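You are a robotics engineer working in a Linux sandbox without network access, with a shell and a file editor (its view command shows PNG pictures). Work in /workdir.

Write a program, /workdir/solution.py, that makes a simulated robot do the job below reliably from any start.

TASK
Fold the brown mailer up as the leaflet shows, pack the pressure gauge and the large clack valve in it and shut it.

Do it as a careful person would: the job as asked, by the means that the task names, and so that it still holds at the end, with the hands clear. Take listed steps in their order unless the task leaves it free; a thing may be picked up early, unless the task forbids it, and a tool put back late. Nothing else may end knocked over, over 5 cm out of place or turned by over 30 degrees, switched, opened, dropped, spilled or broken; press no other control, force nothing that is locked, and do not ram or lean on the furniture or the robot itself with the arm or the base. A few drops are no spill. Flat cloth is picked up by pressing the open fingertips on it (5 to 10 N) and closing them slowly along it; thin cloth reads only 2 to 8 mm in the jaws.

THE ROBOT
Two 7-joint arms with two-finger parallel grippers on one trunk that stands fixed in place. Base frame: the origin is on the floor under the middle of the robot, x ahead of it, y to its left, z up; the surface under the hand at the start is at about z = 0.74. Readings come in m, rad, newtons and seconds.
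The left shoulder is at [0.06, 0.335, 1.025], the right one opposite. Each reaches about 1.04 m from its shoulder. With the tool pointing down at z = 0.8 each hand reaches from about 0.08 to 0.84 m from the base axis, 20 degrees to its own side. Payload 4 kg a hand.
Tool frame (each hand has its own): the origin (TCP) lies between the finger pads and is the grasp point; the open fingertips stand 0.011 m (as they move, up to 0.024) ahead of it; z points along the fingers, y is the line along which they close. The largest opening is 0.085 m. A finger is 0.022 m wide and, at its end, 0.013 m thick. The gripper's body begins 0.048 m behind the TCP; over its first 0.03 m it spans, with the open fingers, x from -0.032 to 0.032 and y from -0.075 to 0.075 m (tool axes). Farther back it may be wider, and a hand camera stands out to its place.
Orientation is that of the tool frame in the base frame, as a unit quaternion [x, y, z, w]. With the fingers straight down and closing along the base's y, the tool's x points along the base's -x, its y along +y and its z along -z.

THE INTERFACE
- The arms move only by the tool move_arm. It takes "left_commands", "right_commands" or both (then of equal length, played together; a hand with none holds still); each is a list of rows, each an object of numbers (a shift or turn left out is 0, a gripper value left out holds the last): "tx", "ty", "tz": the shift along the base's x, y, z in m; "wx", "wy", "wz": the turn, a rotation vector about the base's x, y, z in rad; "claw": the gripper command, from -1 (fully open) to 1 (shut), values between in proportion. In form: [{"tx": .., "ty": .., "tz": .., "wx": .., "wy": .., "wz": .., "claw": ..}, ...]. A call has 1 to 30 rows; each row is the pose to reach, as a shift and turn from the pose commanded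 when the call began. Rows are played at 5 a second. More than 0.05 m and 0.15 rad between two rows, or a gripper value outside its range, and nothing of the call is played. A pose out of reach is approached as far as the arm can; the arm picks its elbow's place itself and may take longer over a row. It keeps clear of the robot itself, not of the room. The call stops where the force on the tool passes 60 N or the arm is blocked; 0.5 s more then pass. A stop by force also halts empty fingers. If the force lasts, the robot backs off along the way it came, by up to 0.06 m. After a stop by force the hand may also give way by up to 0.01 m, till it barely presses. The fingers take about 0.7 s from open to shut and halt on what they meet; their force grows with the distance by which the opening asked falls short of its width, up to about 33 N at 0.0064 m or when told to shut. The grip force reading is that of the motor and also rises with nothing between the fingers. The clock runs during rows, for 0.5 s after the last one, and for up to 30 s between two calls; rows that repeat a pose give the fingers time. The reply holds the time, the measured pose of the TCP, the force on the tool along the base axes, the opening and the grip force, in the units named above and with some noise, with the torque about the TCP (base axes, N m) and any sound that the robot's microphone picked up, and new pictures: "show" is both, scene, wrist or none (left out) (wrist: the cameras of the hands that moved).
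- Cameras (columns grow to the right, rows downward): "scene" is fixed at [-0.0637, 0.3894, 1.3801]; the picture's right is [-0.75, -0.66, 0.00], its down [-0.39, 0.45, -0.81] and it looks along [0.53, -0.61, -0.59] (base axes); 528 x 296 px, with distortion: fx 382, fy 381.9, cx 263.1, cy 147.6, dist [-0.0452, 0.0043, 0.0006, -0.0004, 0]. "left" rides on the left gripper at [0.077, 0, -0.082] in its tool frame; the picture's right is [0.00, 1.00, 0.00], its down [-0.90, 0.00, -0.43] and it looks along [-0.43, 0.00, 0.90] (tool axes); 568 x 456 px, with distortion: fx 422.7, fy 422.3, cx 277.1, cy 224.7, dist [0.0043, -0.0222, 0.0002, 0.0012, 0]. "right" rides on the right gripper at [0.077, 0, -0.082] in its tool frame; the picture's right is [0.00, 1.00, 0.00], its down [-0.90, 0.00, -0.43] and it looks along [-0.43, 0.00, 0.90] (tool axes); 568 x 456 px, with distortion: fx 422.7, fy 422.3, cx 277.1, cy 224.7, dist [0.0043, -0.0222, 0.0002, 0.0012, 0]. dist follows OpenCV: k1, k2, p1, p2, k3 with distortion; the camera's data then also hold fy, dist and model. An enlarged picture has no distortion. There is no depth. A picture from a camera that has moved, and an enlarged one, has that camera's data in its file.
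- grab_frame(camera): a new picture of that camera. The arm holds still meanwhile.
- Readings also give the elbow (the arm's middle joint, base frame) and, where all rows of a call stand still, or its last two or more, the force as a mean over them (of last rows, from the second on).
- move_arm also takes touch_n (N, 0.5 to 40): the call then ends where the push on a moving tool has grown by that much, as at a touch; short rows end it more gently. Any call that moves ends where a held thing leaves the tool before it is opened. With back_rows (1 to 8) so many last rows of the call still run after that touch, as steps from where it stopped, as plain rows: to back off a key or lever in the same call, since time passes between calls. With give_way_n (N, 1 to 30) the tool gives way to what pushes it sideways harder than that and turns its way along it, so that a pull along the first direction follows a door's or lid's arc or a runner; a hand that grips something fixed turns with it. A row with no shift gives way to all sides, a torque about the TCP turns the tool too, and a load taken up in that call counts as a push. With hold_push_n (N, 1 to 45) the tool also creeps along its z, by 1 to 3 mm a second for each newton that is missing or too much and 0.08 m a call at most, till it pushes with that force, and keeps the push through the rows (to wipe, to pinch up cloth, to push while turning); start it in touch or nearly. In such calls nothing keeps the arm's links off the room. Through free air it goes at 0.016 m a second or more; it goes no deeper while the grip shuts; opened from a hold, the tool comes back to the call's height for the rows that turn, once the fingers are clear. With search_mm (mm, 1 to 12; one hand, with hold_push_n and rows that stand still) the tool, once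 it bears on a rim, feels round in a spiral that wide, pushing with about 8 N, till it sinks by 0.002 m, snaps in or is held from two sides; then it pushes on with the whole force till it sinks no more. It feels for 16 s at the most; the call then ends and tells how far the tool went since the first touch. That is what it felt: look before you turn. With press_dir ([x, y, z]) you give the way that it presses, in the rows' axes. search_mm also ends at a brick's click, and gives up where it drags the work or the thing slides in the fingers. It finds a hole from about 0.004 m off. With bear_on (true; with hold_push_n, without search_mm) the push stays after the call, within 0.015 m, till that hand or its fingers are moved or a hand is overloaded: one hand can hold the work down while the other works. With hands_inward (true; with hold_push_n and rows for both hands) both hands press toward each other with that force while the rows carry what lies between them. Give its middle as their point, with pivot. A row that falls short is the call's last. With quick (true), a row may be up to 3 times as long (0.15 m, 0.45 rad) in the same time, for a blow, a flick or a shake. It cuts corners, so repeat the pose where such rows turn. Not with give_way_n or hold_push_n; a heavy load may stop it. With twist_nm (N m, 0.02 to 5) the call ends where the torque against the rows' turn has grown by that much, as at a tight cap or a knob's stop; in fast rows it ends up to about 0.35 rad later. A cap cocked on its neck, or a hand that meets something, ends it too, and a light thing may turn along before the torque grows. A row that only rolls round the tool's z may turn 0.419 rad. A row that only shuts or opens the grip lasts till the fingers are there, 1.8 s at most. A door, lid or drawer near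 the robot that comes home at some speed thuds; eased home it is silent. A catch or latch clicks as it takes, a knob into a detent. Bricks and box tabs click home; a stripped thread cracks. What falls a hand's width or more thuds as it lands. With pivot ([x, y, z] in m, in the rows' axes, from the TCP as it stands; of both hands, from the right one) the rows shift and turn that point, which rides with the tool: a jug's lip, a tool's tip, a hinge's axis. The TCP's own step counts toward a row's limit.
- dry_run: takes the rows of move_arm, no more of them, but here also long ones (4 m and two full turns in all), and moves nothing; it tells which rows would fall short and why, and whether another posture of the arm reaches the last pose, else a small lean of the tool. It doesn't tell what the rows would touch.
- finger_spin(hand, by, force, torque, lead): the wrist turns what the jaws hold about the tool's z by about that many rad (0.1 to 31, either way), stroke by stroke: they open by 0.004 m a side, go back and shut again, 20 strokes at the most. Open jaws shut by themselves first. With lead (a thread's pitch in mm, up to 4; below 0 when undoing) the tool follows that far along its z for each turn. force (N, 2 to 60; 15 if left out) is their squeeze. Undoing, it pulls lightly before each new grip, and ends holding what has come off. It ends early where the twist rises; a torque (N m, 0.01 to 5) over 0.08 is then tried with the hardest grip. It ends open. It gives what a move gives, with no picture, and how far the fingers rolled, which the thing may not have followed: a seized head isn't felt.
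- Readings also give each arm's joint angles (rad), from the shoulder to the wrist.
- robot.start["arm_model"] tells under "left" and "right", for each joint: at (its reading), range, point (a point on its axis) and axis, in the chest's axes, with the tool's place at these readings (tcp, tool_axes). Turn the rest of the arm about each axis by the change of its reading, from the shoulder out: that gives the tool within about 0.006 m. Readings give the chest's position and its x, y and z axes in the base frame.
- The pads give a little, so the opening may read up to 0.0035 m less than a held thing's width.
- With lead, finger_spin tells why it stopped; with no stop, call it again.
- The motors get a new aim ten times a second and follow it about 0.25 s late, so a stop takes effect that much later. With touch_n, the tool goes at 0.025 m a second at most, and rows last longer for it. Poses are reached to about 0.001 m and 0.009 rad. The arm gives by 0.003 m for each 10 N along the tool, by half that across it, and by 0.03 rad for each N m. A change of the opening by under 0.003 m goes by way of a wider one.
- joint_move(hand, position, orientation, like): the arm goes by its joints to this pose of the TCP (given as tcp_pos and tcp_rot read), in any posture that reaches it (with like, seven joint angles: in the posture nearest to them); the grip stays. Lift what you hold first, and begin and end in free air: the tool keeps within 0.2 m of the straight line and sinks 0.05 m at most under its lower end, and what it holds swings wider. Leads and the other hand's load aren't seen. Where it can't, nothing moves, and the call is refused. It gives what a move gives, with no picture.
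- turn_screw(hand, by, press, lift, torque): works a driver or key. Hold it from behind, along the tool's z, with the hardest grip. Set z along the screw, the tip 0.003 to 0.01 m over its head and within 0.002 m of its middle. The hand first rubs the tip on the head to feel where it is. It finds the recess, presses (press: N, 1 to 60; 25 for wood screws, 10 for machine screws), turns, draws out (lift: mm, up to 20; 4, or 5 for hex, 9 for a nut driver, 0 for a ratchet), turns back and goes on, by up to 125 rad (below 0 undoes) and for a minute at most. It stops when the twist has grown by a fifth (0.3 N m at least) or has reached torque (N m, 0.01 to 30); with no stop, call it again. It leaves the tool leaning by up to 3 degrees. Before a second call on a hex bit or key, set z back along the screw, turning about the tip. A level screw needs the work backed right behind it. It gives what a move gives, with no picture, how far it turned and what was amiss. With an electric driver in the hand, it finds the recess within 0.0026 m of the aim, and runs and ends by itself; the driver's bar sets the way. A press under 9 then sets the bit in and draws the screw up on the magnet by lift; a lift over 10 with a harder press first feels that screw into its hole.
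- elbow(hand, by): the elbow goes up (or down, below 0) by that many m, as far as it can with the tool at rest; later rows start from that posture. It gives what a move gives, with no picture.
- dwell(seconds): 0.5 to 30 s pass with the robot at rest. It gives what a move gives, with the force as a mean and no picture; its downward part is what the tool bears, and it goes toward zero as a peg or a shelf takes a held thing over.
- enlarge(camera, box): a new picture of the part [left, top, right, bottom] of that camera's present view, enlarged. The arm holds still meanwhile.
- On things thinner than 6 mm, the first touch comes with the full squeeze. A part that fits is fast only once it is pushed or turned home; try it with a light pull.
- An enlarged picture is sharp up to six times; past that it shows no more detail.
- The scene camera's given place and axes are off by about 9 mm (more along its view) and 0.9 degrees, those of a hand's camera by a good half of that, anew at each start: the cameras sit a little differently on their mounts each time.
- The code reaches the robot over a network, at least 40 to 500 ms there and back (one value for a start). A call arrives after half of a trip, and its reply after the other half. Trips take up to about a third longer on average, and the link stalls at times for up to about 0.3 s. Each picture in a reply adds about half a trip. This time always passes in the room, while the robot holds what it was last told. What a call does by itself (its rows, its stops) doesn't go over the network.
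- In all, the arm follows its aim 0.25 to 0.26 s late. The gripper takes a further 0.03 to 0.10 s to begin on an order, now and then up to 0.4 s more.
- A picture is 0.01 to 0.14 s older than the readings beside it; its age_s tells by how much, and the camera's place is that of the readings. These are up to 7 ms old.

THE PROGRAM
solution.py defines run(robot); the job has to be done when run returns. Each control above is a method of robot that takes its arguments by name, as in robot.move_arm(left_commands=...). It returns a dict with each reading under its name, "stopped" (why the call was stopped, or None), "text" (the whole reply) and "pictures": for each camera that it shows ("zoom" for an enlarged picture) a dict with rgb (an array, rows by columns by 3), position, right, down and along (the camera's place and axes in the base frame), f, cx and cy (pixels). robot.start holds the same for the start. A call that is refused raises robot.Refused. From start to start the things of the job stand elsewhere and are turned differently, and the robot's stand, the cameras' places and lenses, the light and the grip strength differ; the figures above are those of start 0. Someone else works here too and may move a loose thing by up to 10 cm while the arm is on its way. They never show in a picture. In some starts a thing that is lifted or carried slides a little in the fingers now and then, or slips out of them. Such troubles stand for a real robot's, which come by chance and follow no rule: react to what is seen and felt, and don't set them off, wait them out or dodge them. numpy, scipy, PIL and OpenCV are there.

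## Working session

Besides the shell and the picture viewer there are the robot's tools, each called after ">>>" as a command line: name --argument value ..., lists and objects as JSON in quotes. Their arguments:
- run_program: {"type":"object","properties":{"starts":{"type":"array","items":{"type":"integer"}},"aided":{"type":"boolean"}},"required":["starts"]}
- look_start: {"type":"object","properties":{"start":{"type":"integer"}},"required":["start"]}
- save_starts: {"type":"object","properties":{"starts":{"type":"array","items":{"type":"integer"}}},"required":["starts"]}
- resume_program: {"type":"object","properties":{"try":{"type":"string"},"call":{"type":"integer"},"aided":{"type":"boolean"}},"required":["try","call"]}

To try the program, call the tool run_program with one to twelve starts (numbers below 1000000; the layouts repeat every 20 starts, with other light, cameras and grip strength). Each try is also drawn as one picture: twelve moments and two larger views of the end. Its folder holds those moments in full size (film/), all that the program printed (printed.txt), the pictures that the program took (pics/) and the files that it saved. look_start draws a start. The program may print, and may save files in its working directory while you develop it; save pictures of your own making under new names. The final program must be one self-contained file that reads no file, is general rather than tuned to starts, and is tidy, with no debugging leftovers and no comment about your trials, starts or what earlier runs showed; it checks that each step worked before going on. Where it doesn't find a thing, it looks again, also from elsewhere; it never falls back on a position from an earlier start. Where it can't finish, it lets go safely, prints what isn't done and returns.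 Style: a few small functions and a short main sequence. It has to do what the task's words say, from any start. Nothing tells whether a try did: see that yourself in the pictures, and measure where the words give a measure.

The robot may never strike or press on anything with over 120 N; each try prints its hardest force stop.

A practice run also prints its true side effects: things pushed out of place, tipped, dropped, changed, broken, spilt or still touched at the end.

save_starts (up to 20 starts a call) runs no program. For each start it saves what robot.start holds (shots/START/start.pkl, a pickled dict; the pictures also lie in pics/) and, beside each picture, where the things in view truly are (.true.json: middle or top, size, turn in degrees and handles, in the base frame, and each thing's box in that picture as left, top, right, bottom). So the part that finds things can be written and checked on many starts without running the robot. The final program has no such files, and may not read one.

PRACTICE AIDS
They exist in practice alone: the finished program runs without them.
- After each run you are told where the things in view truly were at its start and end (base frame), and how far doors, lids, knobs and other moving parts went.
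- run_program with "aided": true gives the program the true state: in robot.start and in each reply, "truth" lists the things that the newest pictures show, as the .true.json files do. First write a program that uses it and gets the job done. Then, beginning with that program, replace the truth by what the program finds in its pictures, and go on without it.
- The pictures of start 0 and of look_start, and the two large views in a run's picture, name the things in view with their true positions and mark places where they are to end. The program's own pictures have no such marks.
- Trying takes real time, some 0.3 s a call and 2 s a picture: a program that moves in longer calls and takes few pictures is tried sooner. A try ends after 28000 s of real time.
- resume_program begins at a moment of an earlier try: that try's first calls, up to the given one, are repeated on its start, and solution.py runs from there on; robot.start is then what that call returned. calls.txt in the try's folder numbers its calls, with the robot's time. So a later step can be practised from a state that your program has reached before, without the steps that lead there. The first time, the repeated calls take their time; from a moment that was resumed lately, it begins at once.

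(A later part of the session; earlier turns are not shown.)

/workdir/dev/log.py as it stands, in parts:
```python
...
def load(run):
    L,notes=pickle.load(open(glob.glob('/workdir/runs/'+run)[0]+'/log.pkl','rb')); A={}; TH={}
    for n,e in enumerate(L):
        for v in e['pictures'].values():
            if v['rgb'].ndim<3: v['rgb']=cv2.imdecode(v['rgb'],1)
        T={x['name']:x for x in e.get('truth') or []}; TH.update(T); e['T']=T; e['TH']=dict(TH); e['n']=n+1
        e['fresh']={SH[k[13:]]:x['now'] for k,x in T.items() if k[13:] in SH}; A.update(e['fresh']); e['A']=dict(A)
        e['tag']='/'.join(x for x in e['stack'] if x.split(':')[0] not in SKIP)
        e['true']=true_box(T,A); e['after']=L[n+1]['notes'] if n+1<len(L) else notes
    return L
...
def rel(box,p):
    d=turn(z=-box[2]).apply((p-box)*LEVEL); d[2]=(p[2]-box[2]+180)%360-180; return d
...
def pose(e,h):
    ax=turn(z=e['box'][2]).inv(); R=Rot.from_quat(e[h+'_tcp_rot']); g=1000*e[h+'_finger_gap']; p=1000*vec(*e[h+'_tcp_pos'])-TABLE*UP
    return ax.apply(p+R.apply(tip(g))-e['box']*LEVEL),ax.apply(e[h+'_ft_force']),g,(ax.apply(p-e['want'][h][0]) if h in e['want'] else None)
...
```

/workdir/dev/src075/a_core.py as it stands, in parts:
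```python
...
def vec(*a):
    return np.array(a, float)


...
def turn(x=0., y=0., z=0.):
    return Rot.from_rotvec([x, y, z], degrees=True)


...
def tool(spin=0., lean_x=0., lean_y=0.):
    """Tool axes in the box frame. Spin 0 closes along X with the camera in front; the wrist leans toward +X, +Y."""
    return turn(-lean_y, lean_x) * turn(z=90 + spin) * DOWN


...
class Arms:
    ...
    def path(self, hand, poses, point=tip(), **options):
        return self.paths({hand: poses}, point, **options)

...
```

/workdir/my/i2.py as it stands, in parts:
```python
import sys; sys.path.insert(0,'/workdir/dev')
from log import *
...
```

```bash
cd /workdir; for d in runs/076_start{95,96,97,78}; do echo "== $d"; cat $d/probe.txt | sed 's/  */ /g'; done; head -qn1 runs/076_start{98,99,86}/probe.txt
```

```text
== runs/076_start95
 start True g43 f-1,2 L=13 T=110 |a48 g44 f-1,4 L=44 T=111 
 spoilt g0 f-0,3 L=81 T=61 | rest g0 f-1,0 L=48 T=61 | d0,0 g62 f0,0 L=56 T=63 | 85 g63 f-1,0 L=56 T=92 | end g63 f-3,0 L=55 T=107 |shut g42 f-2,0 L=56 T=107 
 spoilt g0 f-1,4 L=84 T=53 | rest g0 f-0,0 L=51 T=53 | d4,0 g62 f-0,1 L=61 T=60 | 85 g63 f-2,1 L=61 T=90 | end g63 f-3,2 L=62 T=104 |shut g42 f-2,1 L=62 T=105 
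 spoilt g0 f-0,6 L=86 T=46 | rest g0 f-0,-0 L=53 T=49 | d-4,0 g63 f-1,-0 L=60 T=59 | 85 g63 f-2,-0 L=60 T=82 | end g63 f-2,0 L=54 T=99 |shut g43 f-2,1 L=60 T=95 
 spoilt g0 f-1,12 L=93 T=5 | rest g0 f0,0 L=57 T=25 | d0,0 g62 f0,-0 L=70 T=35 | 85 g63 f-2,2 L=75 T=50 | end g63 f-3,2 L=79 T=48 |shut g42 f0,0 L=80 T=40 
 spoilt g0 f0,10 L=96 T=-3 | rest g0 f-0,-0 L=59 T=18 | d0,-3 g62 f-0,-0 L=75 T=30 | 85 g62 f-1,1 L=80 T=38 | end g62 f-2,1 L=82 T=37 |shut g42 f0,1 L=82 T=33 
 spoilt g0 f-1,8 L=96 T=-0 | rest g0 f-0,0 L=59 T=18 | d0,3 g62 f-0,0 L=72 T=29 | 85 g62 f-1,0 L=78 T=34 | end g62 f-2,0 L=78 T=34 |shut g42 f-0,1 L=79 T=33 
 spoilt g0 f-0,5 L=93 T=11 | rest g0 f1,-1 L=59 T=18 |attempt 1 False g85 f-0,1 L=59 T=18 
attempt 2 False g85 f0,-1 L=60 T=18 
attempt 3 False g85 f-0,-0 L=60 T=18 
== runs/076_start96
 start True g43 f-0,3 L=19 T=109 |a48 g43 f-1,4 L=43 T=112 
 spoilt g0 f1,4 L=82 T=59 | rest g0 f0,0 L=49 T=59 | d0,0 g62 f-0,0 L=58 T=62 | 85 g62 f-2,0 L=58 T=90 | end g62 f-3,1 L=57 T=108 |shut g43 f-1,2 L=60 T=103 
 spoilt g0 f-0,6 L=86 T=45 | rest g0 f-0,0 L=53 T=50 | d4,0 g63 f-0,1 L=61 T=61 | 85 g63 f-1,0 L=62 T=88 | end g64 f-2,2 L=61 T=103 |shut g42 f-2,1 L=61 T=103 
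 spoilt g0 f-2,5 L=88 T=46 | rest g0 f-0,0 L=54 T=50 | d-4,0 g62 f-0,0 L=60 T=60 | 85 g62 f-3,1 L=60 T=82 | end g62 f-1,2 L=55 T=98 |shut g42 f-1,1 L=63 T=94 
 spoilt g0 f-2,11 L=93 T=5 | rest g0 f1,-0 L=58 T=24 | d0,0 g62 f-0,0 L=70 T=35 | 85 g62 f-3,1 L=75 T=50 | end g63 f-4,2 L=74 T=70 |shut g43 f-2,2 L=75 T=64 
 spoilt g0 f0,10 L=96 T=-11 | rest g0 f0,0 L=60 T=10 | d0,-3 g62 f1,0 L=78 T=21 | 85 g62 f-1,1 L=83 T=25 | end g62 f1,1 L=83 T=25 |shut g42 f-1,1 L=83 T=25 
 spoilt g0 f-1,9 L=95 T=-5 | rest g0 f0,0 L=60 T=10 | d0,3 g63 f1,1 L=74 T=21 | 85 g63 f-1,0 L=79 T=24 | end g63 f-0,-0 L=79 T=24 |shut g42 f-1,-0 L=78 T=24 
 spoilt g0 f1,3 L=91 T=17 | rest g0 f-1,-0 L=60 T=17 |attempt 1 False g85 f-0,0 L=60 T=10 
attempt 2 False g85 f-0,-0 L=60 T=10 
attempt 3 False g85 f0,0 L=60 T=10 
== runs/076_start97
 start True g42 f-1,3 L=14 T=113 |a48 g44 f-0,3 L=43 T=113 
 spoilt g0 f0,3 L=80 T=62 | rest g0 f-1,0 L=48 T=62 | d0,0 g62 f-0,0 L=55 T=65 | 85 g63 f-1,1 L=56 T=91 | end g63 f-3,1 L=54 T=108 |shut g42 f-2,1 L=56 T=106 
 spoilt g0 f-0,6 L=84 T=49 | rest g0 f-1,-1 L=51 T=51 | d4,0 g62 f0,0 L=60 T=60 | 85 g62 f-1,1 L=59 T=92 | end g62 f-4,1 L=60 T=106 |shut g43 f-2,1 L=61 T=104 
 spoilt g0 f-1,5 L=87 T=44 | rest g0 f-0,1 L=54 T=51 | d-4,0 g62 f0,-1 L=59 T=61 | 85 g62 f-2,0 L=58 T=83 | end g62 f-2,1 L=53 T=100 |shut g42 f-0,-1 L=62 T=95 
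 spoilt g0 f-2,11 L=93 T=5 | rest g0 f-0,-0 L=58 T=25 | d0,0 g63 f0,0 L=70 T=35 | 85 g63 f-3,1 L=73 T=56 | end g64 f-4,2 L=69 T=84 |shut g43 f-3,1 L=70 T=80 
 spoilt g0 f-2,9 L=97 T=-11 | rest g0 f1,1 L=60 T=10 | d0,-3 g62 f0,1 L=77 T=22 | 85 g62 f1,1 L=84 T=25 | end g62 f-1,1 L=83 T=25 |shut g42 f-0,1 L=84 T=25 
 spoilt g0 f-0,9 L=97 T=-14 | rest g0 f-1,-0 L=60 T=6 | d0,3 g62 f0,1 L=76 T=16 | 85 g63 f-1,1 L=82 T=19 | end g63 f-0,0 L=80 T=19 |shut g42 f-0,0 L=80 T=19 
 spoilt g0 f-0,2 L=93 T=14 | rest g0 f0,0 L=60 T=14 |attempt 1 False g85 f0,0 L=60 T=6 
attempt 2 False g85 f0,-0 L=61 T=6 
attempt 3 False g85 f-1,-1 L=61 T=6 
== runs/076_start78
 start True g42 f0,3 L=15 T=112 |a48 g44 f-1,4 L=43 T=111 
 spoilt g0 f1,2 L=81 T=64 | rest g0 f-0,0 L=48 T=64 | d0,0 g62 f0,0 L=54 T=66 | 85 g62 f-1,1 L=54 T=91 | end g63 f-2,1 L=51 T=109 |shut g43 f1,0 L=51 T=110 
 spoilt g0 f-1,3 L=82 T=59 | rest g0 f-0,-0 L=50 T=59 | d4,0 g62 f-1,-0 L=59 T=64 | 85 g63 f-2,0 L=60 T=92 | end g63 f-2,1 L=61 T=106 |shut g43 f-2,1 L=62 T=106 
 spoilt g0 f-0,5 L=86 T=49 | rest g0 f-0,-0 L=53 T=51 | d-4,0 g62 f1,-0 L=59 T=61 | 85 g62 f-1,0 L=57 T=83 | end g62 f-1,1 L=53 T=99 |shut g43 f-2,0 L=62 T=90 
 spoilt g0 f-1,12 L=92 T=5 | rest g0 f-1,0 L=57 T=26 | d0,0 g62 f-1,0 L=69 T=36 | 85 g63 f-3,1 L=73 T=57 | end g63 f-5,2 L=71 T=83 |shut g43 f-3,1 L=72 T=77 
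 spoilt g0 f-1,10 L=96 T=-7 | rest g0 f0,0 L=59 T=13 | d0,-3 g62 f1,1 L=75 T=25 | 85 g62 f-0,-0 L=81 T=29 | end g62 f-1,0 L=81 T=29 |shut g42 f-0,0 L=82 T=29 
 spoilt g0 f0,8 L=94 T=1 | rest g0 f-0,0 L=59 T=13 | d0,3 g62 f0,0 L=72 T=24 | 85 g63 f-0,1 L=78 T=28 | end g63 f-1,0 L=77 T=28 |shut g42 f0,1 L=77 T=28 
 spoilt g0 f-0,4 L=92 T=14 | rest g0 f-0,1 L=59 T=14 |attempt 1 False g85 f0,0 L=59 T=13 
attempt 2 False g85 f-1,1 L=59 T=13 
attempt 3 False g86 f-0,0 L=59 T=13 
 start True g42 f-1,2 L=13 T=110  |a48 g43 f-1,2 L=44 T=111 
 start True g42 f-0,3 L=13 T=110  |a48 g43 f-0,4 L=43 T=113 
 start True g42 f1,2 L=13 T=110  |a48 g43 f-0,2 L=44 T=111 
```

```bash
cd /workdir && python3 dev/log.py 076_start106 'crease_back|raise_front|raise_back' 'F B L T' | grep -v "set_out\|slide\|park\|carry\|sight\|pick" | tail -62 | cut -c1-170
```

```text
45 t112 look:483 L -170,-41,224.2 g85.1 f-1,-1,0 e0,-1,4 R 170,-40,217.7 g85.1 f0,0,0 e0,1,-2 | F=0 box2,-13,8.3
46 t113 look:484 L -170,-41,224.2 g85.1 f1,1,0 e0,-1,4 R 170,-40,217.7 g85.1 f0,0,1 e0,1,-2 | F=0 box2,-13,8.3 FIT 0.65 err -0.0,0.0,0.0 FIT 0.65 err 0.0,0.0,0.0 FIT 0.65
50 t128 look:482 L -138,-63,205.4 g0.0 f0,0,0 e-2,1,-2 R 138,64,206.4 g0.0 f0,1,-1 e2,-1,-1 | F=0 B=0
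51 t135 look:483 L -172,-39,218.5 g85.4 f0,0,0 e-2,1,-2 R 171,-40,221.1 g85.0 f1,1,0 | F=0 B=0
52 t136 look:483 L -172,-39,218.5 g85.4 f-1,0,1 e-2,1,-2 R 171,-40,221.2 g85.0 f-1,0,0 | F=0 B=0
53 t137 look:484 L -172,-39,218.5 g85.4 f0,1,0 e-2,1,-2 R 171,-40,221.2 g85.0 f0,0,0 | F=0 B=0 FIT 0.73 err 0.1,-0.4,0.1 FIT 0.72 err 0.1,-0.4,0.1 FIT 0.72 err 0.2,-0.4,0
54 t142 hold:204 L -11,84,18.0 g0.0 f1,-1,0 e5,-1,0 | B=0 L=0 T=0 F=0
55 t143 hold:205 L -12,84,6.9 g0.0 f0,0,2 e4,-1,6 | B=0 L=0 T=0 F=0 STOP touch
56 t145 hold:207 L -12,84,4.4 g0.0 f-2,0,39 e-1,-1,-3 | B=0 L=0 T=0 F=0
57 t146 look:482 R 171,-40,221.5 g85.0 f1,0,0 | B=0 L=0 T=0 F=0
58 t146 look:483 R 170,-41,219.8 g85.0 f-1,0,0 | B=0 L=0 T=0 F=0
59 t147 look:484 R 170,-41,220.0 g85.0 f0,0,0 | B=0 L=0 T=0 F=0 FIT 0.81 err 0.5,-0.3,0.2 FIT 0.81 err 0.5,-0.3,0.2 FIT 0.81 err 0.5,-0.3,0.2
60 t152 lift_edge:723 R -22,-130,9.8 g0.0 f0,0,0 e0,2,2 | B=0 F=0 L=0 T=-0
61 t153 lift_edge:726 R -22,-125,0.1 g0.0 f0,-2,1 | B=0 F=0 L=0 T=-0
62 t154 lift_edge:729 R -22,-123,0.2 g0.0 f-2,-13,2 e0,3,0 | B=0 F=0 L=0 T=-0
63 t157 lift_edge:732 R -21,-115,49.4 g0.0 f-1,-11,2 | B=14 F=9 L=0 T=0 box0,3,-0.1
64 t160 lift_edge:732 R -21,-91,96.0 g0.0 f0,-11,6 | B=32 F=11 L=0 box0,9,0.0
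65 t163 lift_edge:732 R -21,-53,133.7 g0.0 f3,-7,7 e0,2,2 | B=50 F=12 L=0 box0,20,0.0
66 t166 lift_edge:737 R -23,-118,51.4 g0.0 f-1,0,-1 e-1,6,-2 | B=14 F=0 L=0 T=0 box0,2,-0.1
67 t167 crease_back:748 R 59,-121,112.2 g0.0 f0,-1,-1 e2,-3,1 | B=14 L=0 F=0 T=0 box0,2,-0.1
68 t168 release:212 L -8,88,19.6 g0.0 f-1,0,0 e-6,-7,-27 | B=14 L=0 F=0 T=0 box0,2,-0.1
69 t169 release:214 L -36,87,78.7 g0.0 f1,0,-1 e3,-1,-1 | B=14 F=0 L=0 box0,2,-0.1
70 t171 raise_front:766/pin_floor:712/pin:703/hold:204 L 32,27,18.3 g0.0 f0,-1,1 e2,2,0 | B=14 F=0 L=0 box0,2,-0.1
71 t173 hold:205 L 31,26,7.2 g0.0 f1,0,2 e0,1,6 | B=15 F=0 L=0 STOP touch
72 t174 hold:207 L 30,26,4.5 g0.0 f-2,-1,37 e-1,-1,-3 | B=15 F=0 L=-0
73 t176 look:482 R 57,-121,205.7 g0.0 f0,1,0 e0,-2,-1 | B=15 F=0 L=-0
74 t177 look:483 R 171,-42,221.3 g84.6 f1,0,0 e2,-1,1 | B=15 F=0 L=-0
75 t178 look:484 R 171,-42,221.6 g84.6 f-1,-1,0 e1,-2,2 | B=15 F=0 L=0 FIT 0.80 err 0.9,-0.3,0.1 FIT 0.81 err 0.9,-0.3,0.1 FIT 0.81 err 0.9,-0.3,0.1
76 t182 lift_edge:723 R 26,-132,7.1 g0.0 f0,0,0 e2,-1,-1 | B=15 F=0 L=-0
77 t183 lift_edge:726 R 22,-126,-0.1 g0.0 f0,0,1 e-2,0,0 | F=0 B=15 L=-0
78 t184 lift_edge:729 R 23,-123,0.0 g0.0 f-2,-15,3 e-1,3,0 | F=0 B=15 L=-0
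79 t186 lift_edge:732 R 24,-119,16.4 g0.0 f-1,-16,0 e1,0,-2 | F=16 B=15 L=0 box0,2,0.4
80 t188 lift_edge:732 R 24,-110,35.5 g0.0 f0,-14,6 e0,0,2 | F=36 B=15 L=0 box0,2,0.6
81 t189 lift_edge:737 R 22,-124,13.9 g0.0 f1,0,0 e-2,7,-1 | F=13 B=15 L=0 box0,2,0.6
82 t190 raise_front:768 R 25,-125,2.6 g0.0 f-1,0,0 | F=13 B=15 L=0 box0,2,0.6
83 t192 raise_front:769 R 24,-120,2.5 g0.0 f-1,-5,0 e1,5,0 | F=13 B=15 L=0 box0,2,0.6
84 t194 raise_front:771 R 26,-110,30.1 g0.0 f1,-5,0 e1,-6,-1 | F=37 B=15 L=0 box0,2,0.6
85 t197 raise_front:772 R 55,-30,40.7 g0.0 f-1,-3,0 | B=15 F=130 L=0 box0,2,0.5
86 t198 overbend:756 R 55,-21,32.1 g0.0 f0,-6,10 e0,-1,4 | F=143 B=15 L=0 box0,2,0.5
87 t199 overbend:759 R 55,-20,31.1 g0.0 f0,-6,8 e0,-1,4 | F=145 B=15 L=0 box0,2,0.5
88 t208 dwell:200 L 31,29,4.6 g0.0 f0,2,39 R 55,-19,30.3 g0.0 f-1,-6,7 | F=146 B=15 L=0 box0,2,0.5
89 t210 raise_front:775 R 54,-95,91.5 g0.0 f0,0,0 e-1,1,1 | B=15 F=87 L=0 box0,2,0.5
90 t212 release:212 L 35,32,21.5 g0.0 f0,0,0 e-7,-5,-25 | B=15 F=87 L=0 box0,4,0.5
91 t213 release:214 L 5,33,130.0 g0.0 f0,1,0 | F=87 B=15 L=0 box0,4,0.5
92 t218 raise_back:791/pin_flap:716/pin:703/hold:204 L -146,0,18.0 g79.9 f0,1,1 e-1,0,-2 | F=86 B=15 box0,2,0.7
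93 t219 hold:205 L -146,0,11.0 g79.9 f0,0,0 e-1,0,8 | F=86 B=15 box0,2,0.7 STOP touch
94 t221 hold:207 L -146,0,9.9 g83.2 f-1,-1,37 e1,0,-2 | F=86 B=15 box0,2,0.7
95 t222 look:482 R 52,-96,207.1 g0.0 f0,1,0 e-3,0,0 | F=86 B=15 L=0 box0,2,0.7
96 t224 look:483 R 168,-39,221.3 g85.2 f0,0,0 e-1,2,1 | F=86 B=15 L=0 box0,2,0.7
97 t224 look:484 R 168,-39,221.4 g85.2 f0,0,0 e-2,2,1 | F=86 B=15 L=0 box0,2,0.7 FIT 0.86 err 0.9,0.3,-0.3 FIT 0.86 err 0.9,0.5,-0.3 FIT 0.87 err 0.9,0.4,-0.3
98 t232 raise_back:792 R -34,272,132.8 g0.0 f-1,0,-1 e1,-2,0 | T=0 F=86 L=0 B=15
99 t234 raise_back:792 R -40,272,19.6 g0.0 f0,0,0 | T=0 L=-1 F=86 B=15
100 t240 raise_back:794 R -40,81,201.9 g0.0 f1,1,0 | T=3 L=10 F=86 B=78
101 t245 raise_back:794 R -26,37,56.5 g0.0 f1,6,20 e-1,7,10 | L=118 B=60 T=-15 F=99
102 t247 overbend:756 R -24,24,38.8 g0.0 f0,0,22 e-2,3,11 | L=139 B=64 T=-35 F=57
103 t248 overbend:759 R -24,20,35.6 g0.0 f1,-2,28 e-2,3,14 | L=141 B=70 T=-46 F=48
104 t256 dwell:200 L -147,-2,10.0 g82.3 f-1,-1,34 R -24,20,33.8 g0.0 f0,-1,24 | L=142 B=72 T=-51 F=48
105 t260 raise_back:797 R -38,181,259.9 g0.0 f0,0,0 e2,0,0 | F=69 B=41 L=88 T=-27
106 t264 raise_back:799 R 221,-1,150.8 g0.0 f1,-1,0 | F=70 B=41 L=88
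107 t265 release:212 L -147,-1,20.4 g80.1 f0,0,1 e-1,0,-34 | F=70 B=41 L=88 STOP row 4 (left hand): the held thing left the tool; the commanded p
108 t267 release:212 L -147,-2,55.0 g80.1 f0,1,-1 | L=88 F=70 T=-27 B=41
109 t268 release:214 L -178,0,94.7 g80.1 f0,0,0 | T=-27 L=88
```

```bash
cd /workdir && cat > my/i3.py <<'E'
import sys; sys.path.insert(0,'/workdir/dev')
from log import *
for g in sys.argv[1:]:
  for r in sorted(glob.glob('/workdir/runs/'+g)):
    if not glob.glob(r+"/log.pkl"): continue
    L=load(r.split('/')[-1]); es=[e for e in L if e['tag'].startswith('raise_back') and 'right' in e['want'] and 'pin' not in e['tag']]
    if not es: continue
    cb=[e for e in L if e['tag'].startswith('crease_back') and 'lift_edge' in e['tag']]
    o=r[-11:]+' x%.0f Bmax%.0f'%(es[0]['box'][0],max(e['A']['B'] for e in cb))
    e=es[1]; A=e['A']; d=rel(e['box'],e['true']) if e['true'] is not None else [0,0,0]
    o+=' B%.1f box%.1f,%.1f |'%(es[0]['A']['B'],*d[1:])
    for e in es[1:4]:
        p,f,g,d=pose(e,'right'); fr=e['fresh']
        o+=' %.0f,%.0f f%.0f,%.0f B%s L%s T%s|'%(*p[1:],*f[1:],*['%.0f'%fr[x] if x in fr else '?' for x in 'BLT'])
    print(o.replace('-0,','0,').replace('-0 ','0 ').replace('-0|','0|'))
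E
python3 my/i3.py '069_*' '070_*' '073_*' '074_*' '076_*'; python3 dev/log.py 076_start106 '108-190' 'F B L T lfe lbe rfe rbe' | grep -n "STOP\|FIT\|TEXT" | cut -c1-200 | tail; python3 dev/log.py 076_start106 '183-190' | cut -c1-200
```

```text
069_start44 x389 Bmax50 B15.8 box0.2,-0.1 | 273,21 f-1,0 B16 L-1 T0| 84,205 f0,0 B77 L10 T3| 29,53 f-4,10 B123 L1 T1|
069_start51 x430 Bmax50 B15.8 box-0.4,0.1 | 277,22 f7,2 B17 L0 T0| 83,201 f0,-1 B77 L10 T3| 26,51 f-6,11 B127 L1 T1|
069_start52 x380 Bmax50 B15.1 box0.4,-0.2 | 272,19 f4,1 B15 L-1 T0| 81,203 f0,0 B78 L10 T3| 26,51 f-5,9 B127 L2 T1|
069_start53 x389 Bmax50 B15.0 box0.2,-0.0 | 277,22 f8,3 B16 L0 T0| 83,203 f0,-1 B77 L10 T3| 27,51 f-5,12 B126 L1 T1|
069_start54 x424 Bmax50 B15.0 box-0.2,0.1 | 271,18 f2,1 B15 L-1 T0| 80,203 f1,0 B78 L10 T3| 25,50 f-6,10 B128 L1 T1|
069_start55 x393 Bmax50 B15.2 box-1.4,-0.7 | 276,21 f8,3 B16 L-1 T0| 80,203 f1,0 B77 L10 T3| 26,51 f-7,13 B126 L1 T1|
069_start56 x416 Bmax51 B15.6 box-1.4,-0.6 | 276,21 f6,2 B17 L0 T0| 82,204 f1,0 B77 L10 T3| 26,51 f-5,11 B125 L1 T1|
069_start57 x421 Bmax50 B15.2 box2.1,-0.3 | 274,19 f3,0 B15 L-1 T0| 82,203 f0,0 B78 L10 T3| 28,51 f-3,7 B126 L2 T1|
069_start59 x421 Bmax50 B15.2 box-1.0,0.3 | 271,18 f1,0 B15 L-1 T0| 81,202 f1,-1 B77 L10 T3| 26,51 f-6,13 B125 L1 T1|
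069_start60 x379 Bmax50 B15.0 box-0.8,0.1 | 273,19 f0,1 B15 L-1 T0| 83,202 f1,1 B76 L10 T3| 27,52 f-7,13 B125 L1 T1|
069_start61 x428 Bmax50 B14.6 box-0.1,-0.1 | 272,18 f4,1 B14 L-1 T0| 80,202 f2,0 B78 L10 T3| 25,49 f-5,10 B129 L1 T1|
069_start62 x422 Bmax50 B15.2 box-0.2,0.4 | 272,21 f6,1 B15 L-1 T0| 78,205 f1,-1 B78 L10 T3| 25,51 f0,3 B127 L2 T1|
070_start63 x427 Bmax50 B15.1 box0.0,-0.5 | 272,18 f2,1 B15 L-1 T0| 82,203 f0,0 B78 L10 T3| 26,50 f-5,11 B128 L1 T1|
070_start64 x391 Bmax50 B15.3 box0.4,-0.2 | 273,20 f-1,3 B15 L-1 T0| 81,204 f1,-1 B77 L10 T3| 27,51 f-4,10 B126 L1 T1|
070_start65 x422 Bmax50 B15.0 box0.4,-0.3 | 272,18 f1,1 B15 L-1 T0| 82,202 f1,0 B78 L10 T3| 27,51 f-5,9 B127 L2 T1|
070_start66 x386 Bmax50 B15.5 box-0.2,-0.1 | 276,23 f6,1 B17 L-1 T0| 81,204 f0,0 B78 L10 T3| 27,51 f-3,10 B126 L1 T1|
070_start67 x428 Bmax50 B15.4 box-1.2,0.1 | 276,21 f7,2 B17 L0 T0| 81,202 f2,0 B77 L10 T3| 25,51 f-5,11 B126 L2 T1|
070_start68 x382 Bmax50 B15.1 box0.2,-0.0 | 272,20 f3,1 B15 L-1 T0| 80,203 f1,0 B78 L10 T3| 27,51 f-3,9 B126 L2 T1|
070_start69 x424 Bmax50 B15.3 box0.8,-0.0 | 273,19 f3,0 B15 L-1 T0| 81,205 f0,0 B78 L10 T3| 27,50 f-3,7 B128 L1 T1|
070_start70 x428 Bmax50 B16.2 box-2.5,-0.6 | 275,19 f8,2 B17 L-1 T0| 80,202 f1,-1 B77 L10 T3| 25,51 f-7,14 B125 L2 T1|
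070_start71 x428 Bmax51 B15.9 box-0.8,-0.5 | 276,23 f9,2 B17 L-1 T0| 80,203 f1,0 B78 L10 T3| 25,50 f-4,8 B127 L2 T1|
070_start72 x381 Bmax50 B15.1 box0.7,0.1 | 272,19 f2,0 B15 L-1 T0| 81,203 f1,0 B77 L10 T3| 26,50 f-5,10 B127 L2 T1|
070_start73 x391 Bmax50 B15.6 box0.7,0.3 | 277,22 f7,1 B16 L0 T0| 81,204 f1,0 B77 L10 T3| 27,51 f-6,11 B127 L1 T1|
070_start74 x425 Bmax50 B15.0 box-0.6,0.1 | 271,17 f1,1 B15 L-1 T0| 80,203 f0,0 B78 L10 T3| 26,51 f-5,11 B126 L1 T1|
073_start78 x422 Bmax50 B15.7 box-1.4,-0.1 | 275,21 f7,2 B17 L0 T0| 82,202 f0,-1 B76 L10 T3| 27,52 f-6,12 B124 L1 T1|
073_start79 x420 Bmax50 B15.4 box0.2,0.2 | 272,20 f0,-1 B15 L-1 T0| 81,204 f1,-1 B78 L10 T3| 28,52 f-3,9 B125 L1 T1|
073_start80 x381 Bmax50 B15.2 box-0.4,0.3 | 274,18 f1,0 B15 L-1 T0| 83,204 f1,0 B77 L10 T3| 29,52 f-6,13 B124 L1 T1|
073_start81 x426 Bmax50 B15.6 box-0.8,0.2 | 272,19 f0,0 B15 L-1 T0| 81,205 f1,0 B77 L10 T3| 26,51 f-4,10 B126 L1 T1|
073_start82 x421 Bmax50 B14.6 box0.2,-0.1 | 272,18 f2,1 B15 L-1 T0| 81,203 f0,0 B78 L10 T3| 27,51 f-6,11 B126 L1 T1|
073_start83 x425 Bmax53 B17.3 box-0.7,-0.0 | 275,23 f6,2 B18 L0 T0| 83,204 f1,0 B77 L10 T3| 26,52 f-5,12 B125 L2 T1|
073_start84 x393 Bmax56 B20.3 box-0.2,0.0 | 273,21 f0,5 B21 L0 T0| 82,203 f1,0 B78 L9 T3| 27,51 f-5,12 B126 L1 T1|
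073_start85 x418 Bmax50 B15.7 box0.3,0.0 | 271,21 f3,1 B16 L-1 T0| 81,204 f1,0 B78 L10 T3| 28,52 f-3,9 B124 L1 T1|
073_start86 x387 Bmax50 B15.6 box-0.9,-0.3 | 277,20 f6,2 B17 L-1 T0| 82,204 f1,-2 B76 L10 T3| 27,52 f-5,12 B125 L1 T1|
073_start88 x381 Bmax50 B14.7 box0.0,-0.5 | 272,17 f2,1 B15 L-1 T0| 83,203 f0,0 B77 L10 T3| 30,46 f2,1 B127 L1 T1|
073_start89 x427 Bmax55 B19.4 box-0.3,-0.2 | 274,21 f4,2 B20 L0 T0| 81,204 f1,0 B78 L10 T3| 26,51 f-4,9 B126 L1 T1|
073_start92 x382 Bmax50 B15.1 box0.2,-0.3 | 272,20 f2,0 B15 L-1 T0| 81,204 f1,0 B78 L10 T3| 27,51 f-5,10 B126 L1 T1|
074_start78 x421 Bmax50 B15.7 box0.2,-0.3 | 272,20 f0,0 B15 L-1 T0| 83,204 f1,0 B77 L10 T3| 28,52 f-4,10 B125 L1 T1|
074_start87 x426 Bmax50 B15.5 box1.1,-0.3 | 272,20 f4,1 B15 L-1 T0| 81,205 f1,0 B78 L10 T3| 29,51 f1,2 B126 L1 T1|
074_start90 x429 Bmax50 B15.2 box0.0,0.1 | 272,19 f4,0 B14 L-1 T0| 80,202 f1,0 B78 L10 T3| 26,51 f-4,9 B127 L1 T1|
074_start91 x428 Bmax50 B14.6 box0.0,-0.1 | 273,19 f-1,-1 B15 L0 T0| 82,206 f1,1 B78 L9 T3| 27,51 f-3,8 B126 L2 T1|
074_start93 x393 Bmax50 B15.9 box-0.4,0.3 | 277,21 f4,2 B16 L0 T0| 83,207 f0,0 B77 L10 T3| 29,53 f-4,11 B123 L2 T1|
074_start94 x422 Bmax49 B14.8 box0.4,-0.1 | 272,21 f4,1 B15 L-1 T0| 80,205 f0,-1 B78 L10 T3| 27,51 f-2,6 B126 L1 T1|
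76_start106 x386 Bmax50 B15.2 box-0.4,0.3 | 272,20 f0,0 B15 L-1 T0| 81,202 f1,0 B78 L10 T3| 37,57 f6,20 B60 L118 T-15|
076_start78 x424 Bmax50 B15.9 box0.0,-0.0 | 272,20 f0,0 B15 L-1 T0| 83,205 f0,0 B77 L9 T3| 29,53 f-3,9 B123 L1 T1|
076_start86 x386 Bmax50 B15.7 box-0.9,0.1 | 276,20 f6,2 B16 L0 T0| 82,204 f1,0 B76 L10 T3| 26,51 f-5,12 B125 L1 T1|
076_start95 x386 Bmax50 B15.9 box-1.8,-0.6 | 275,21 f9,2 B17 L-1 T0| 80,203 f0,0 B77 L10 T3| 25,51 f-6,12 B126 L2 T1|
076_start96 x418 Bmax50 B15.1 box0.1,-0.6 | 272,18 f2,1 B15 L-1 T0| 82,202 f1,1 B78 L10 T3| 26,50 f-6,12 B128 L2 T1|
076_start97 x425 Bmax50 B15.7 box0.3,-0.4 | 271,23 f3,1 B16 L-1 T0| 81,207 f0,-1 B78 L10 T3| 27,51 f-3,9 B126 L1 T1|
076_start98 x422 Bmax50 B15.5 box-1.6,-0.3 | 276,18 f7,3 B17 L-1 T0| 82,200 f0,0 B77 L10 T3| 31,44 f1,2 B126 L1 T1|
076_start99 x420 Bmax50 B15.1 box-2.3,-0.4 | 275,21 f6,2 B16 L0 T0| 80,203 f1,-1 B77 L10 T3| 24,51 f-7,13 B125 L2 T1|
50:157 t409 release:212 R 146,1,18.8 g80.4 f0,1,1 e2,4,-35 | rfe=85 rbe=75 F=87 B=40 L=86 T=-27 lfe=84 box3,1,0.5 STOP row 4 (right hand): the held thing left the tool; the commanded 
60:167 t432 look:484 L -153,-68,220.0 g85.3 f0,0,0 e-1,2,0 R 182,-5,219.8 g85.6 f0,0,0 e-1,2,0 | T=-27 lfe=84 rfe=85 rbe=75 box3,1,0.6 FIT 0.65 err 0.2,0.3,-0.1 FIT 0.65 err 0.2,0.3,-0.2 FIT 0.65 err 
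62:169 t439 hold:205 L -142,-3,10.8 g80.3 f-1,1,2 e3,-3,8 | lfe=84 lbe=22 F=87 B=40 L=86 T=-27 rfe=85 STOP touch
66:173 t444 look:484 R 182,-9,220.8 g85.6 f1,0,0 | lfe=84 lbe=22 F=87 B=40 L=86 T=-27 rfe=85 FIT 0.82 err 0.8,0.3,-0.2 FIT 0.82 err 0.8,0.2,-0.1 FIT 0.83 err 0.8,0.2,-0.1
68:175 t450 fold_ear:818 R 157,-48,20.1 g0.1 f0,0,0 e105,-18,8 | lfe=84 lbe=22 rfe=85 rbe=75 TEXT right hand OOR: row 2 (row 2: joint 4 at its end (1 is at the shoulder); short by 0.01 m and 0.0 rad)
69:176 t451 fold_ear:818 R 157,-49,20.4 g0.1 f0,1,0 e105,-19,8 | lfe=84 lbe=22 rfe=85 rbe=75 TEXT right hand OOR: row 1 (row 1: joint 4 at its end (1 is at the shoulder); short by 0.017 m and 0.0 rad)
70:177 t453 fold_ear:818 R 157,-50,20.0 g0.1 f0,-1,1 e105,-20,8 | lfe=84 lbe=22 rfe=85 rbe=75 TEXT right hand OOR: row 1 (row 1: joint 4 at its end (1 is at the shoulder); short by 0.029 m and 0.0 rad
71:178 t453 fold_ear:818 R 158,-50,20.0 g0.1 f0,0,0 e105,-20,8 | lfe=84 lbe=22 rfe=85 rbe=75 TEXT right hand OOR: row 1 (row 1: joint 4 at its end (1 is at the shoulder); short by 0.036 m and 0.0 rad)
72:179 t454 fold_ear:818 R 157,-50,20.0 g0.1 f1,0,0 e105,-20,8 | lfe=84 lbe=22 rfe=85 rbe=75 TEXT right hand OOR: row 1 (row 1: joint 4 at its end (1 is at the shoulder); short by 0.049 m and 0.0 rad)
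75:182 t461 release:212 L -144,-3,19.8 g80.4 f-1,1,0 e-2,0,-35 | lfe=84 lbe=22 F=87 B=40 L=86 T=-27 rfe=85 STOP row 4 (left hand): the held thing left the tool; the commanded p
183 t463 let_go:1111/release:212 L -142,-5,53.9 g80.7 f0,0,-1 | lfe=84 lbe=22 lw=-5 F=87 L=86 B=40 T=-27 rfe=85
184 t464 release:214 L -173,-6,113.2 g80.7 f0,0,0 |
185 t465 let_go:1114 L -174,-6,113.9 g85.4 f-1,0,0 e-1,-1,-1 |
186 t467 let_go:1115 L -172,-4,270.9 g85.4 f0,0,1 |
```

```bash
cd /workdir && ls runs/076_start106/film; cat > my/i4.py <<'E'
import sys; sys.path.insert(0,'/workdir/dev')
from log import *
np.set_printoptions(precision=2,suppress=True,linewidth=200)
for run in ('076_start106','076_start86','076_start95','070_start66'):
    L=load(run); es=[e for e in L if e['tag'].startswith('raise_back') and 'right' in e['want'] and 'pin' not in e['tag']]
    print(run)
    for e in es[1:4]:
        R=turn(z=e['box'][2]).inv()*Rot.from_quat(e['right_tcp_rot'])
        print('  t%.2f'%e['time'],e['want']['right'][2],pose(e,'right')[0],(R*tool(-180).inv()).as_rotvec(degrees=True),'L',pose(e,'left')[0],pose(e,'left')[1],{k:round(v,1) for k,v in e['fresh'].items() if k in 'B L T lbe rbe lw rw lo'.split()})
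        print('     ',vec(*e['right_joint angles']),vec(*e['right_elbow']),vec(*e['left_elbow']))
E
python3 my/i4.py; python3 - <<'E'
import sys; sys.path.insert(0,'/workdir/dev')
from log import *
v=[]
for r in sorted(glob.glob('/workdir/runs/07[0346]_*')):
    L=load(r.split('/')[-1]); es=[e for e in L if e['tag'].startswith('raise_back') and 'right' in e['want'] and 'pin' not in e['tag']]
    v.append('%.1f/%.1f'%(es[2]['A']['L'],es[3]['A']['L']))
print(*v)
E
```

```text
00_0s.png
01_26s.png
02_45s.png
03_79s.png
04_111s.png
05_136s.png
06_173s.png
07_208s.png
08_260s.png
09_332s.png
10_392s.png
11_467s.png
076_start106
  t233.50 7 [-39.6  271.72  19.6 ] [ 0.34 -0.   -0.12] L [-146.96   -1.34    9.95] [-1.51 -0.98 35.1 ] {'lo': -0.1, 'T': -0.0, 'lbe': 0.5, 'L': -0.7, 'lw': 0.4, 'B': 15.0, 'rw': 0.1}
      [ 0.46  1.05  0.16  0.99 -0.15  1.11 -0.3 ] [ 0.39 -0.17  1.23] [0.42 0.48 1.19]
  t240.10 30 [-39.9   81.21 201.9 ] [-0.11  0.23 -0.12] L [-146.86   -1.35    9.95] [-1.63 -2.08 35.1 ] {'lo': -0.1, 'T': 3.0, 'lbe': 0.5, 'L': 9.5, 'lw': 0.4, 'B': 77.5, 'rw': 0.1, 'rbe': 0.1}
      [ 0.66  0.46  0.18  1.52 -0.09  1.16 -0.45] [ 0.21 -0.22  1.4 ] [0.42 0.48 1.19]
  t244.70 20 [-26.3   36.58  56.5 ] [ 0.92  0.34 -0.12] L [-146.87   -1.45   10.05] [-1.11 -1.19 34.8 ] {'L': 118.4, 'lo': 0.0, 'B': 60.5, 'lw': 0.4, 'lbe': 0.5, 'T': -14.6, 'rw': 0.1, 'rbe': 0.1}
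      [ 0.68  0.58  0.16  1.9  -0.14  0.66 -0.43] [ 0.24 -0.19  1.37] [0.42 0.48 1.19]
076_start86
  t292.10 7 [-39.16 276.13  20.4 ] [ 0.35  0.23 -0.05] L [-145.29    0.23    9.55] [ 0.39 -0.61 35.3 ] {'lo': -0.0, 'T': 0.0, 'lbe': 0.5, 'L': -0.5, 'lw': 0.5, 'B': 16.2, 'rw': 0.1}
      [ 0.43  1.06  0.09  0.96 -0.09  1.12 -0.33] [ 0.4  -0.18  1.23] [0.42 0.48 1.19]
  t298.90 30 [-40.52  82.13 203.9 ] [0.12 0.23 0.06] L [-145.28   -0.09    9.55] [-0.12 -1.2  34.5 ] {'lo': -0.2, 'T': 3.3, 'lbe': 0.5, 'L': 10.1, 'lw': 0.5, 'B': 76.5, 'rw': 0.1, 'rbe': 0.1}
      [ 0.59  0.46  0.07  1.51 -0.04  1.16 -0.49] [ 0.22 -0.23  1.4 ] [0.42 0.48 1.19]
  t303.70 20 [-25.98  25.9   51.2 ] [-0.46  0.23  0.06] L [-145.38   -0.08    9.65] [ 0.78 -1.21 34.8 ] {'lo': 0.0, 'L': 1.0, 'B': 125.3, 'lbe': 0.5, 'lw': 0.5, 'T': 1.2, 'rw': 0.1, 'rbe': 0.1}
      [ 0.61  0.59  0.04  1.9  -0.05  0.66 -0.51] [ 0.26 -0.2   1.37] [0.42 0.48 1.19]
076_start95
  t301.70 7 [-38.22 275.1   21.4 ] [ 0.11  0.   -0.27] L [-146.81   -5.66    9.29] [-1.58 -2.96 35.5 ] {'lo': -0.0, 'T': -0.0, 'lbe': 0.5, 'L': -0.6, 'lw': 0.5, 'B': 16.8, 'rw': 0.1}
      [ 0.24  1.08 -0.35  0.97  0.34  1.14 -0.6 ] [ 0.42 -0.25  1.22] [0.42 0.48 1.19]
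  t308.40 30 [-40.83  80.15 202.5 ] [ 0.12 -0.11 -0.04] L [-146.91   -5.89    8.99] [-2.4 -2.6 35.2] {'lo': -0.6, 'T': 3.1, 'lbe': 0.5, 'L': 9.9, 'lw': 0.5, 'B': 77.2, 'rw': 0.1, 'rbe': 0.1}
      [ 0.26  0.51 -0.45  1.5   0.23  1.18 -0.78] [ 0.26 -0.28  1.39] [0.42 0.48 1.19]
  t313.60 20 [-26.24  24.54  50.8 ] [-0.46 -0.12  0.19] L [-146.8    -6.06    8.98] [-0.2  -2.51 35.6 ] {'lo': -0.0, 'L': 1.5, 'B': 126.3, 'lbe': 0.5, 'lw': 0.5, 'T': 1.2, 'rw': 0.1, 'rbe': 0.1}
      [ 0.32  0.63 -0.38  1.89  0.34  0.7  -0.94] [ 0.29 -0.26  1.36] [0.42 0.48 1.19]
070_start66
  t276.90 7 [-39.36 275.95  22.7 ] [ 0.46 -0.   -0.13] L [-143.86   -2.86    9.51] [-0.44 -2.19 33.4 ] {'lo': -0.0, 'T': 0.0, 'lbe': 0.5, 'L': -0.6, 'lw': 0.5, 'B': 16.9, 'rw': 0.1}
      [ 0.46  1.06  0.14  0.96 -0.14  1.12 -0.31] [ 0.39 -0.17  1.23] [0.41 0.48 1.19]
  t283.60 30 [-40.32  80.53 203.9 ] [ 0.46 -0.    0.1 ] L [-143.97   -3.26    9.51] [-0.85 -2.98 33.3 ] {'lo': -0.7, 'T': 3.1, 'lbe': 0.5, 'L': 9.7, 'lw': 0.5, 'B': 77.6, 'rw': 0.1, 'rbe': 0.1}
      [ 0.67  0.46  0.17  1.52 -0.08  1.16 -0.47] [ 0.21 -0.22  1.4 ] [0.42 0.48 1.19]
  t288.30 20 [-25.7   26.52  51.3 ] [-0.11  0.    0.1 ] L [-143.87   -3.26    9.51] [-0.64 -2.09 34.5 ] {'lo': 0.0, 'L': 1.4, 'B': 125.8, 'lbe': 0.5, 'lw': 0.5, 'T': 1.2, 'rw': 0.1, 'rbe': 0.1}
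      [ 0.67  0.59  0.11  1.9  -0.11  0.66 -0.47] [ 0.25 -0.19  1.37] [0.42 0.48 1.19]
9.6/1.3 10.2/1.3 9.6/1.5 9.7/1.4 9.9/1.5 9.7/1.5 9.6/1.1 9.8/1.7 9.9/1.6 10.2/1.5 10.0/1.2 9.9/1.2 10.2/1.4 9.6/1.1 9.7/1.0 9.9/1.1 9.8/1.2 9.8/1.5 9.4/1.3 9.9/1.2 10.3/1.4 9.9/1.2 9.7/1.3 10.0/1.4 9.7/1.2 9.9/1.4 9.6/1.4 9.4/1.5 9.7/1.5 9.8/1.2 9.5/118.4 9.4/1.3 10.1/1.0 9.9/1.5 9.9/1.5 9.8/1.3 10.0/0.9 10.0/1.6
```

```bash
cd /workdir && python3 dev/log.py 076_start106 'park' | cut -c1-190; python3 - <<'E'
import sys; sys.path.insert(0,'/workdir/dev')
from log import *
L=load('076_start106'); print('rbe max at call ends',max(e['A'].get('rbe',0) for e in L), 'rfe',max(e['A'].get('rfe',0) for e in L))
print(L[100]['text'])
for r in sorted(glob.glob('/workdir/runs/07[46]_*')):
    L=load(r.split('/')[-1]); es=[e for e in L if 'raise_front' in e['tag'] and ('overbend' in e['tag'])]
    e=[e for e in L if 'raise_back' in e['tag']][10]
    print(r[-12:],[np.round(pose(e,'right')[1][1:],1) for e in es],'gf',e['right_gripper_force'],'pick',[e['left_gripper_force'] for e in L if 'pick' in e['tag']][2:4])
E
```

```text
26 t64 crease_back:745/set_out:676/park:607/carry:574/sight:545/look:482 L -187,27,223.4 g85.3 f0,0,0 |
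27 t67 look:483 L -157,211,108.6 g85.3 f0,0,2 e1,2,-2 |
28 t68 look:484 L -157,211,108.7 g85.3 f0,0,0 e1,2,-1 | FIND press 0.81 off 6,6
29 t72 pick:561 L -151,230,33.9 g64.2 f1,0,-1 |
30 t74 pick:562 L -155,231,12.3 g64.2 f0,-1,1 e-4,-1,3 |
31 t75 pick:563 L -155,230,7.5 g37.7 f-1,2,1 e-4,-1,3 |
32 t76 pick:565 L -155,231,30.9 g37.7 f1,1,0 e-4,-1,3 |
33 t79 carry:579 L -229,281,28.9 g37.7 f0,0,0 e-2,-3,1 |
34 t81 carry:581 L -229,281,7.6 g37.7 f0,0,0 e-2,-2,4 | STOP touch
35 t82 carry:583 L -229,281,8.8 g46.2 f0,0,0 |
36 t83 carry:584 L -230,280,94.6 g46.2 f0,0,0 |
rbe max at call ends 129.7 rfe 149.5
time: 244.7
left_tcp_pos: [0.3826, 0.0323, 0.7583]
left_tcp_rot: [-0.65, 0.653, -0.275, -0.274]
left_ft_force: [-1.2, 1.1, 34.8]
left_still pressing with: 35
left_wrist_torque: [0.0, 0.24, 0.04]
left_finger_gap: 0.0823
left_gripper_force: 13.3
left_joint angles: [-0.379, 1.18, -0.878, 2.215, 0.044, -0.108, 1.494]
left_elbow: [0.4172, 0.4805, 1.1884]
right_tcp_pos: [0.4217, -0.0964, 0.8205]
right_tcp_rot: [1.0, 0.005, 0.008, -0.003]
right_ft_force: [5.7, -0.7, 19.9]
right_wrist_torque: [-0.04, 0.08, 0.03]
right_finger_gap: 0.0
right_gripper_force: 24.3
right_joint angles: [0.682, 0.581, 0.159, 1.895, -0.14, 0.658, -0.429]
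right_elbow: [0.2435, -0.1914, 1.3747]
right joints allow a turn about the tool's z of: [3.491, -4.712]
chest position: [-0.0007, -0.0, 1.0248]
chest axes: [[1.0, 0.0, 0.0006], [0.0, 1.0, 0.0], [-0.0006, 0.0, 1.0]]
/074_start78 [array([-5.8,  9.4]), array([-4.8,  9.2]), array([-4.5,  6.9])] gf 16.9 pick [26.2, 26.7]
/074_start87 [array([-6. , 10.3]), array([-6.3,  8.2]), array([-5.1,  6.8])] gf 22.5 pick [33.2, 32.2]
/074_start90 [array([-7.4,  8.9]), array([-6.4,  9.7]), array([-5.2,  7.1])] gf 30.1 pick [40.1, 39.7]
/074_start91 [array([-6.6,  7.4]), array([-7.2,  8.6]), array([-5.9,  6. ])] gf 34.4 pick [0.1, 35.4]
/074_start93 [array([-7. ,  9.4]), array([-7.2,  7.9]), array([-5.6,  6.8])] gf 12.7 pick [22.9, 22.7]
/074_start94 [array([-7.2,  7.9]), array([-6.8,  9.7]), array([-5.6,  8.4])] gf 26.1 pick [35.8, 35.6]
076_start106 [array([-5.8, 10.3]), array([-6.1,  8.2]), array([-5.7,  6.9])] gf 24.7 pick [34.5, 34.0]
/076_start78 [array([-6.7,  8.7]), array([-6.5,  9.3]), array([-5. ,  9.6])] gf 16.9 pick [26.5, 26.9]
/076_start86 [array([-6.1, 10.4]), array([-5.5,  9.1]), array([-4.5,  8.3])] gf 14.4 pick [23.7, 24.7]
/076_start95 [array([-6.4, 10.5]), array([-7.8,  9.4]), array([-5.6,  8.5])] gf 9.8 pick [19.7, 20.2]
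/076_start96 [array([-6.7,  9.4]), array([-6.5,  9. ]), array([-5.6,  7.2])] gf 27.0 pick [36.8, 36.9]
/076_start97 [array([-6.7,  9.6]), array([-5.6,  9.6]), array([-4.9,  8.6])] gf 17.3 pick [0.1, 26.7]
/076_start98 [array([-6.5,  8. ]), array([-7.4,  9.5]), array([-5.9,  7.5])] gf 29.2 pick [39.2, 38.8]
/076_start99 [array([-7.9,  8.2]), array([-7.7,  9.1]), array([-5.4,  7.4])] gf 19.4 pick [28.3, 28.2]
```

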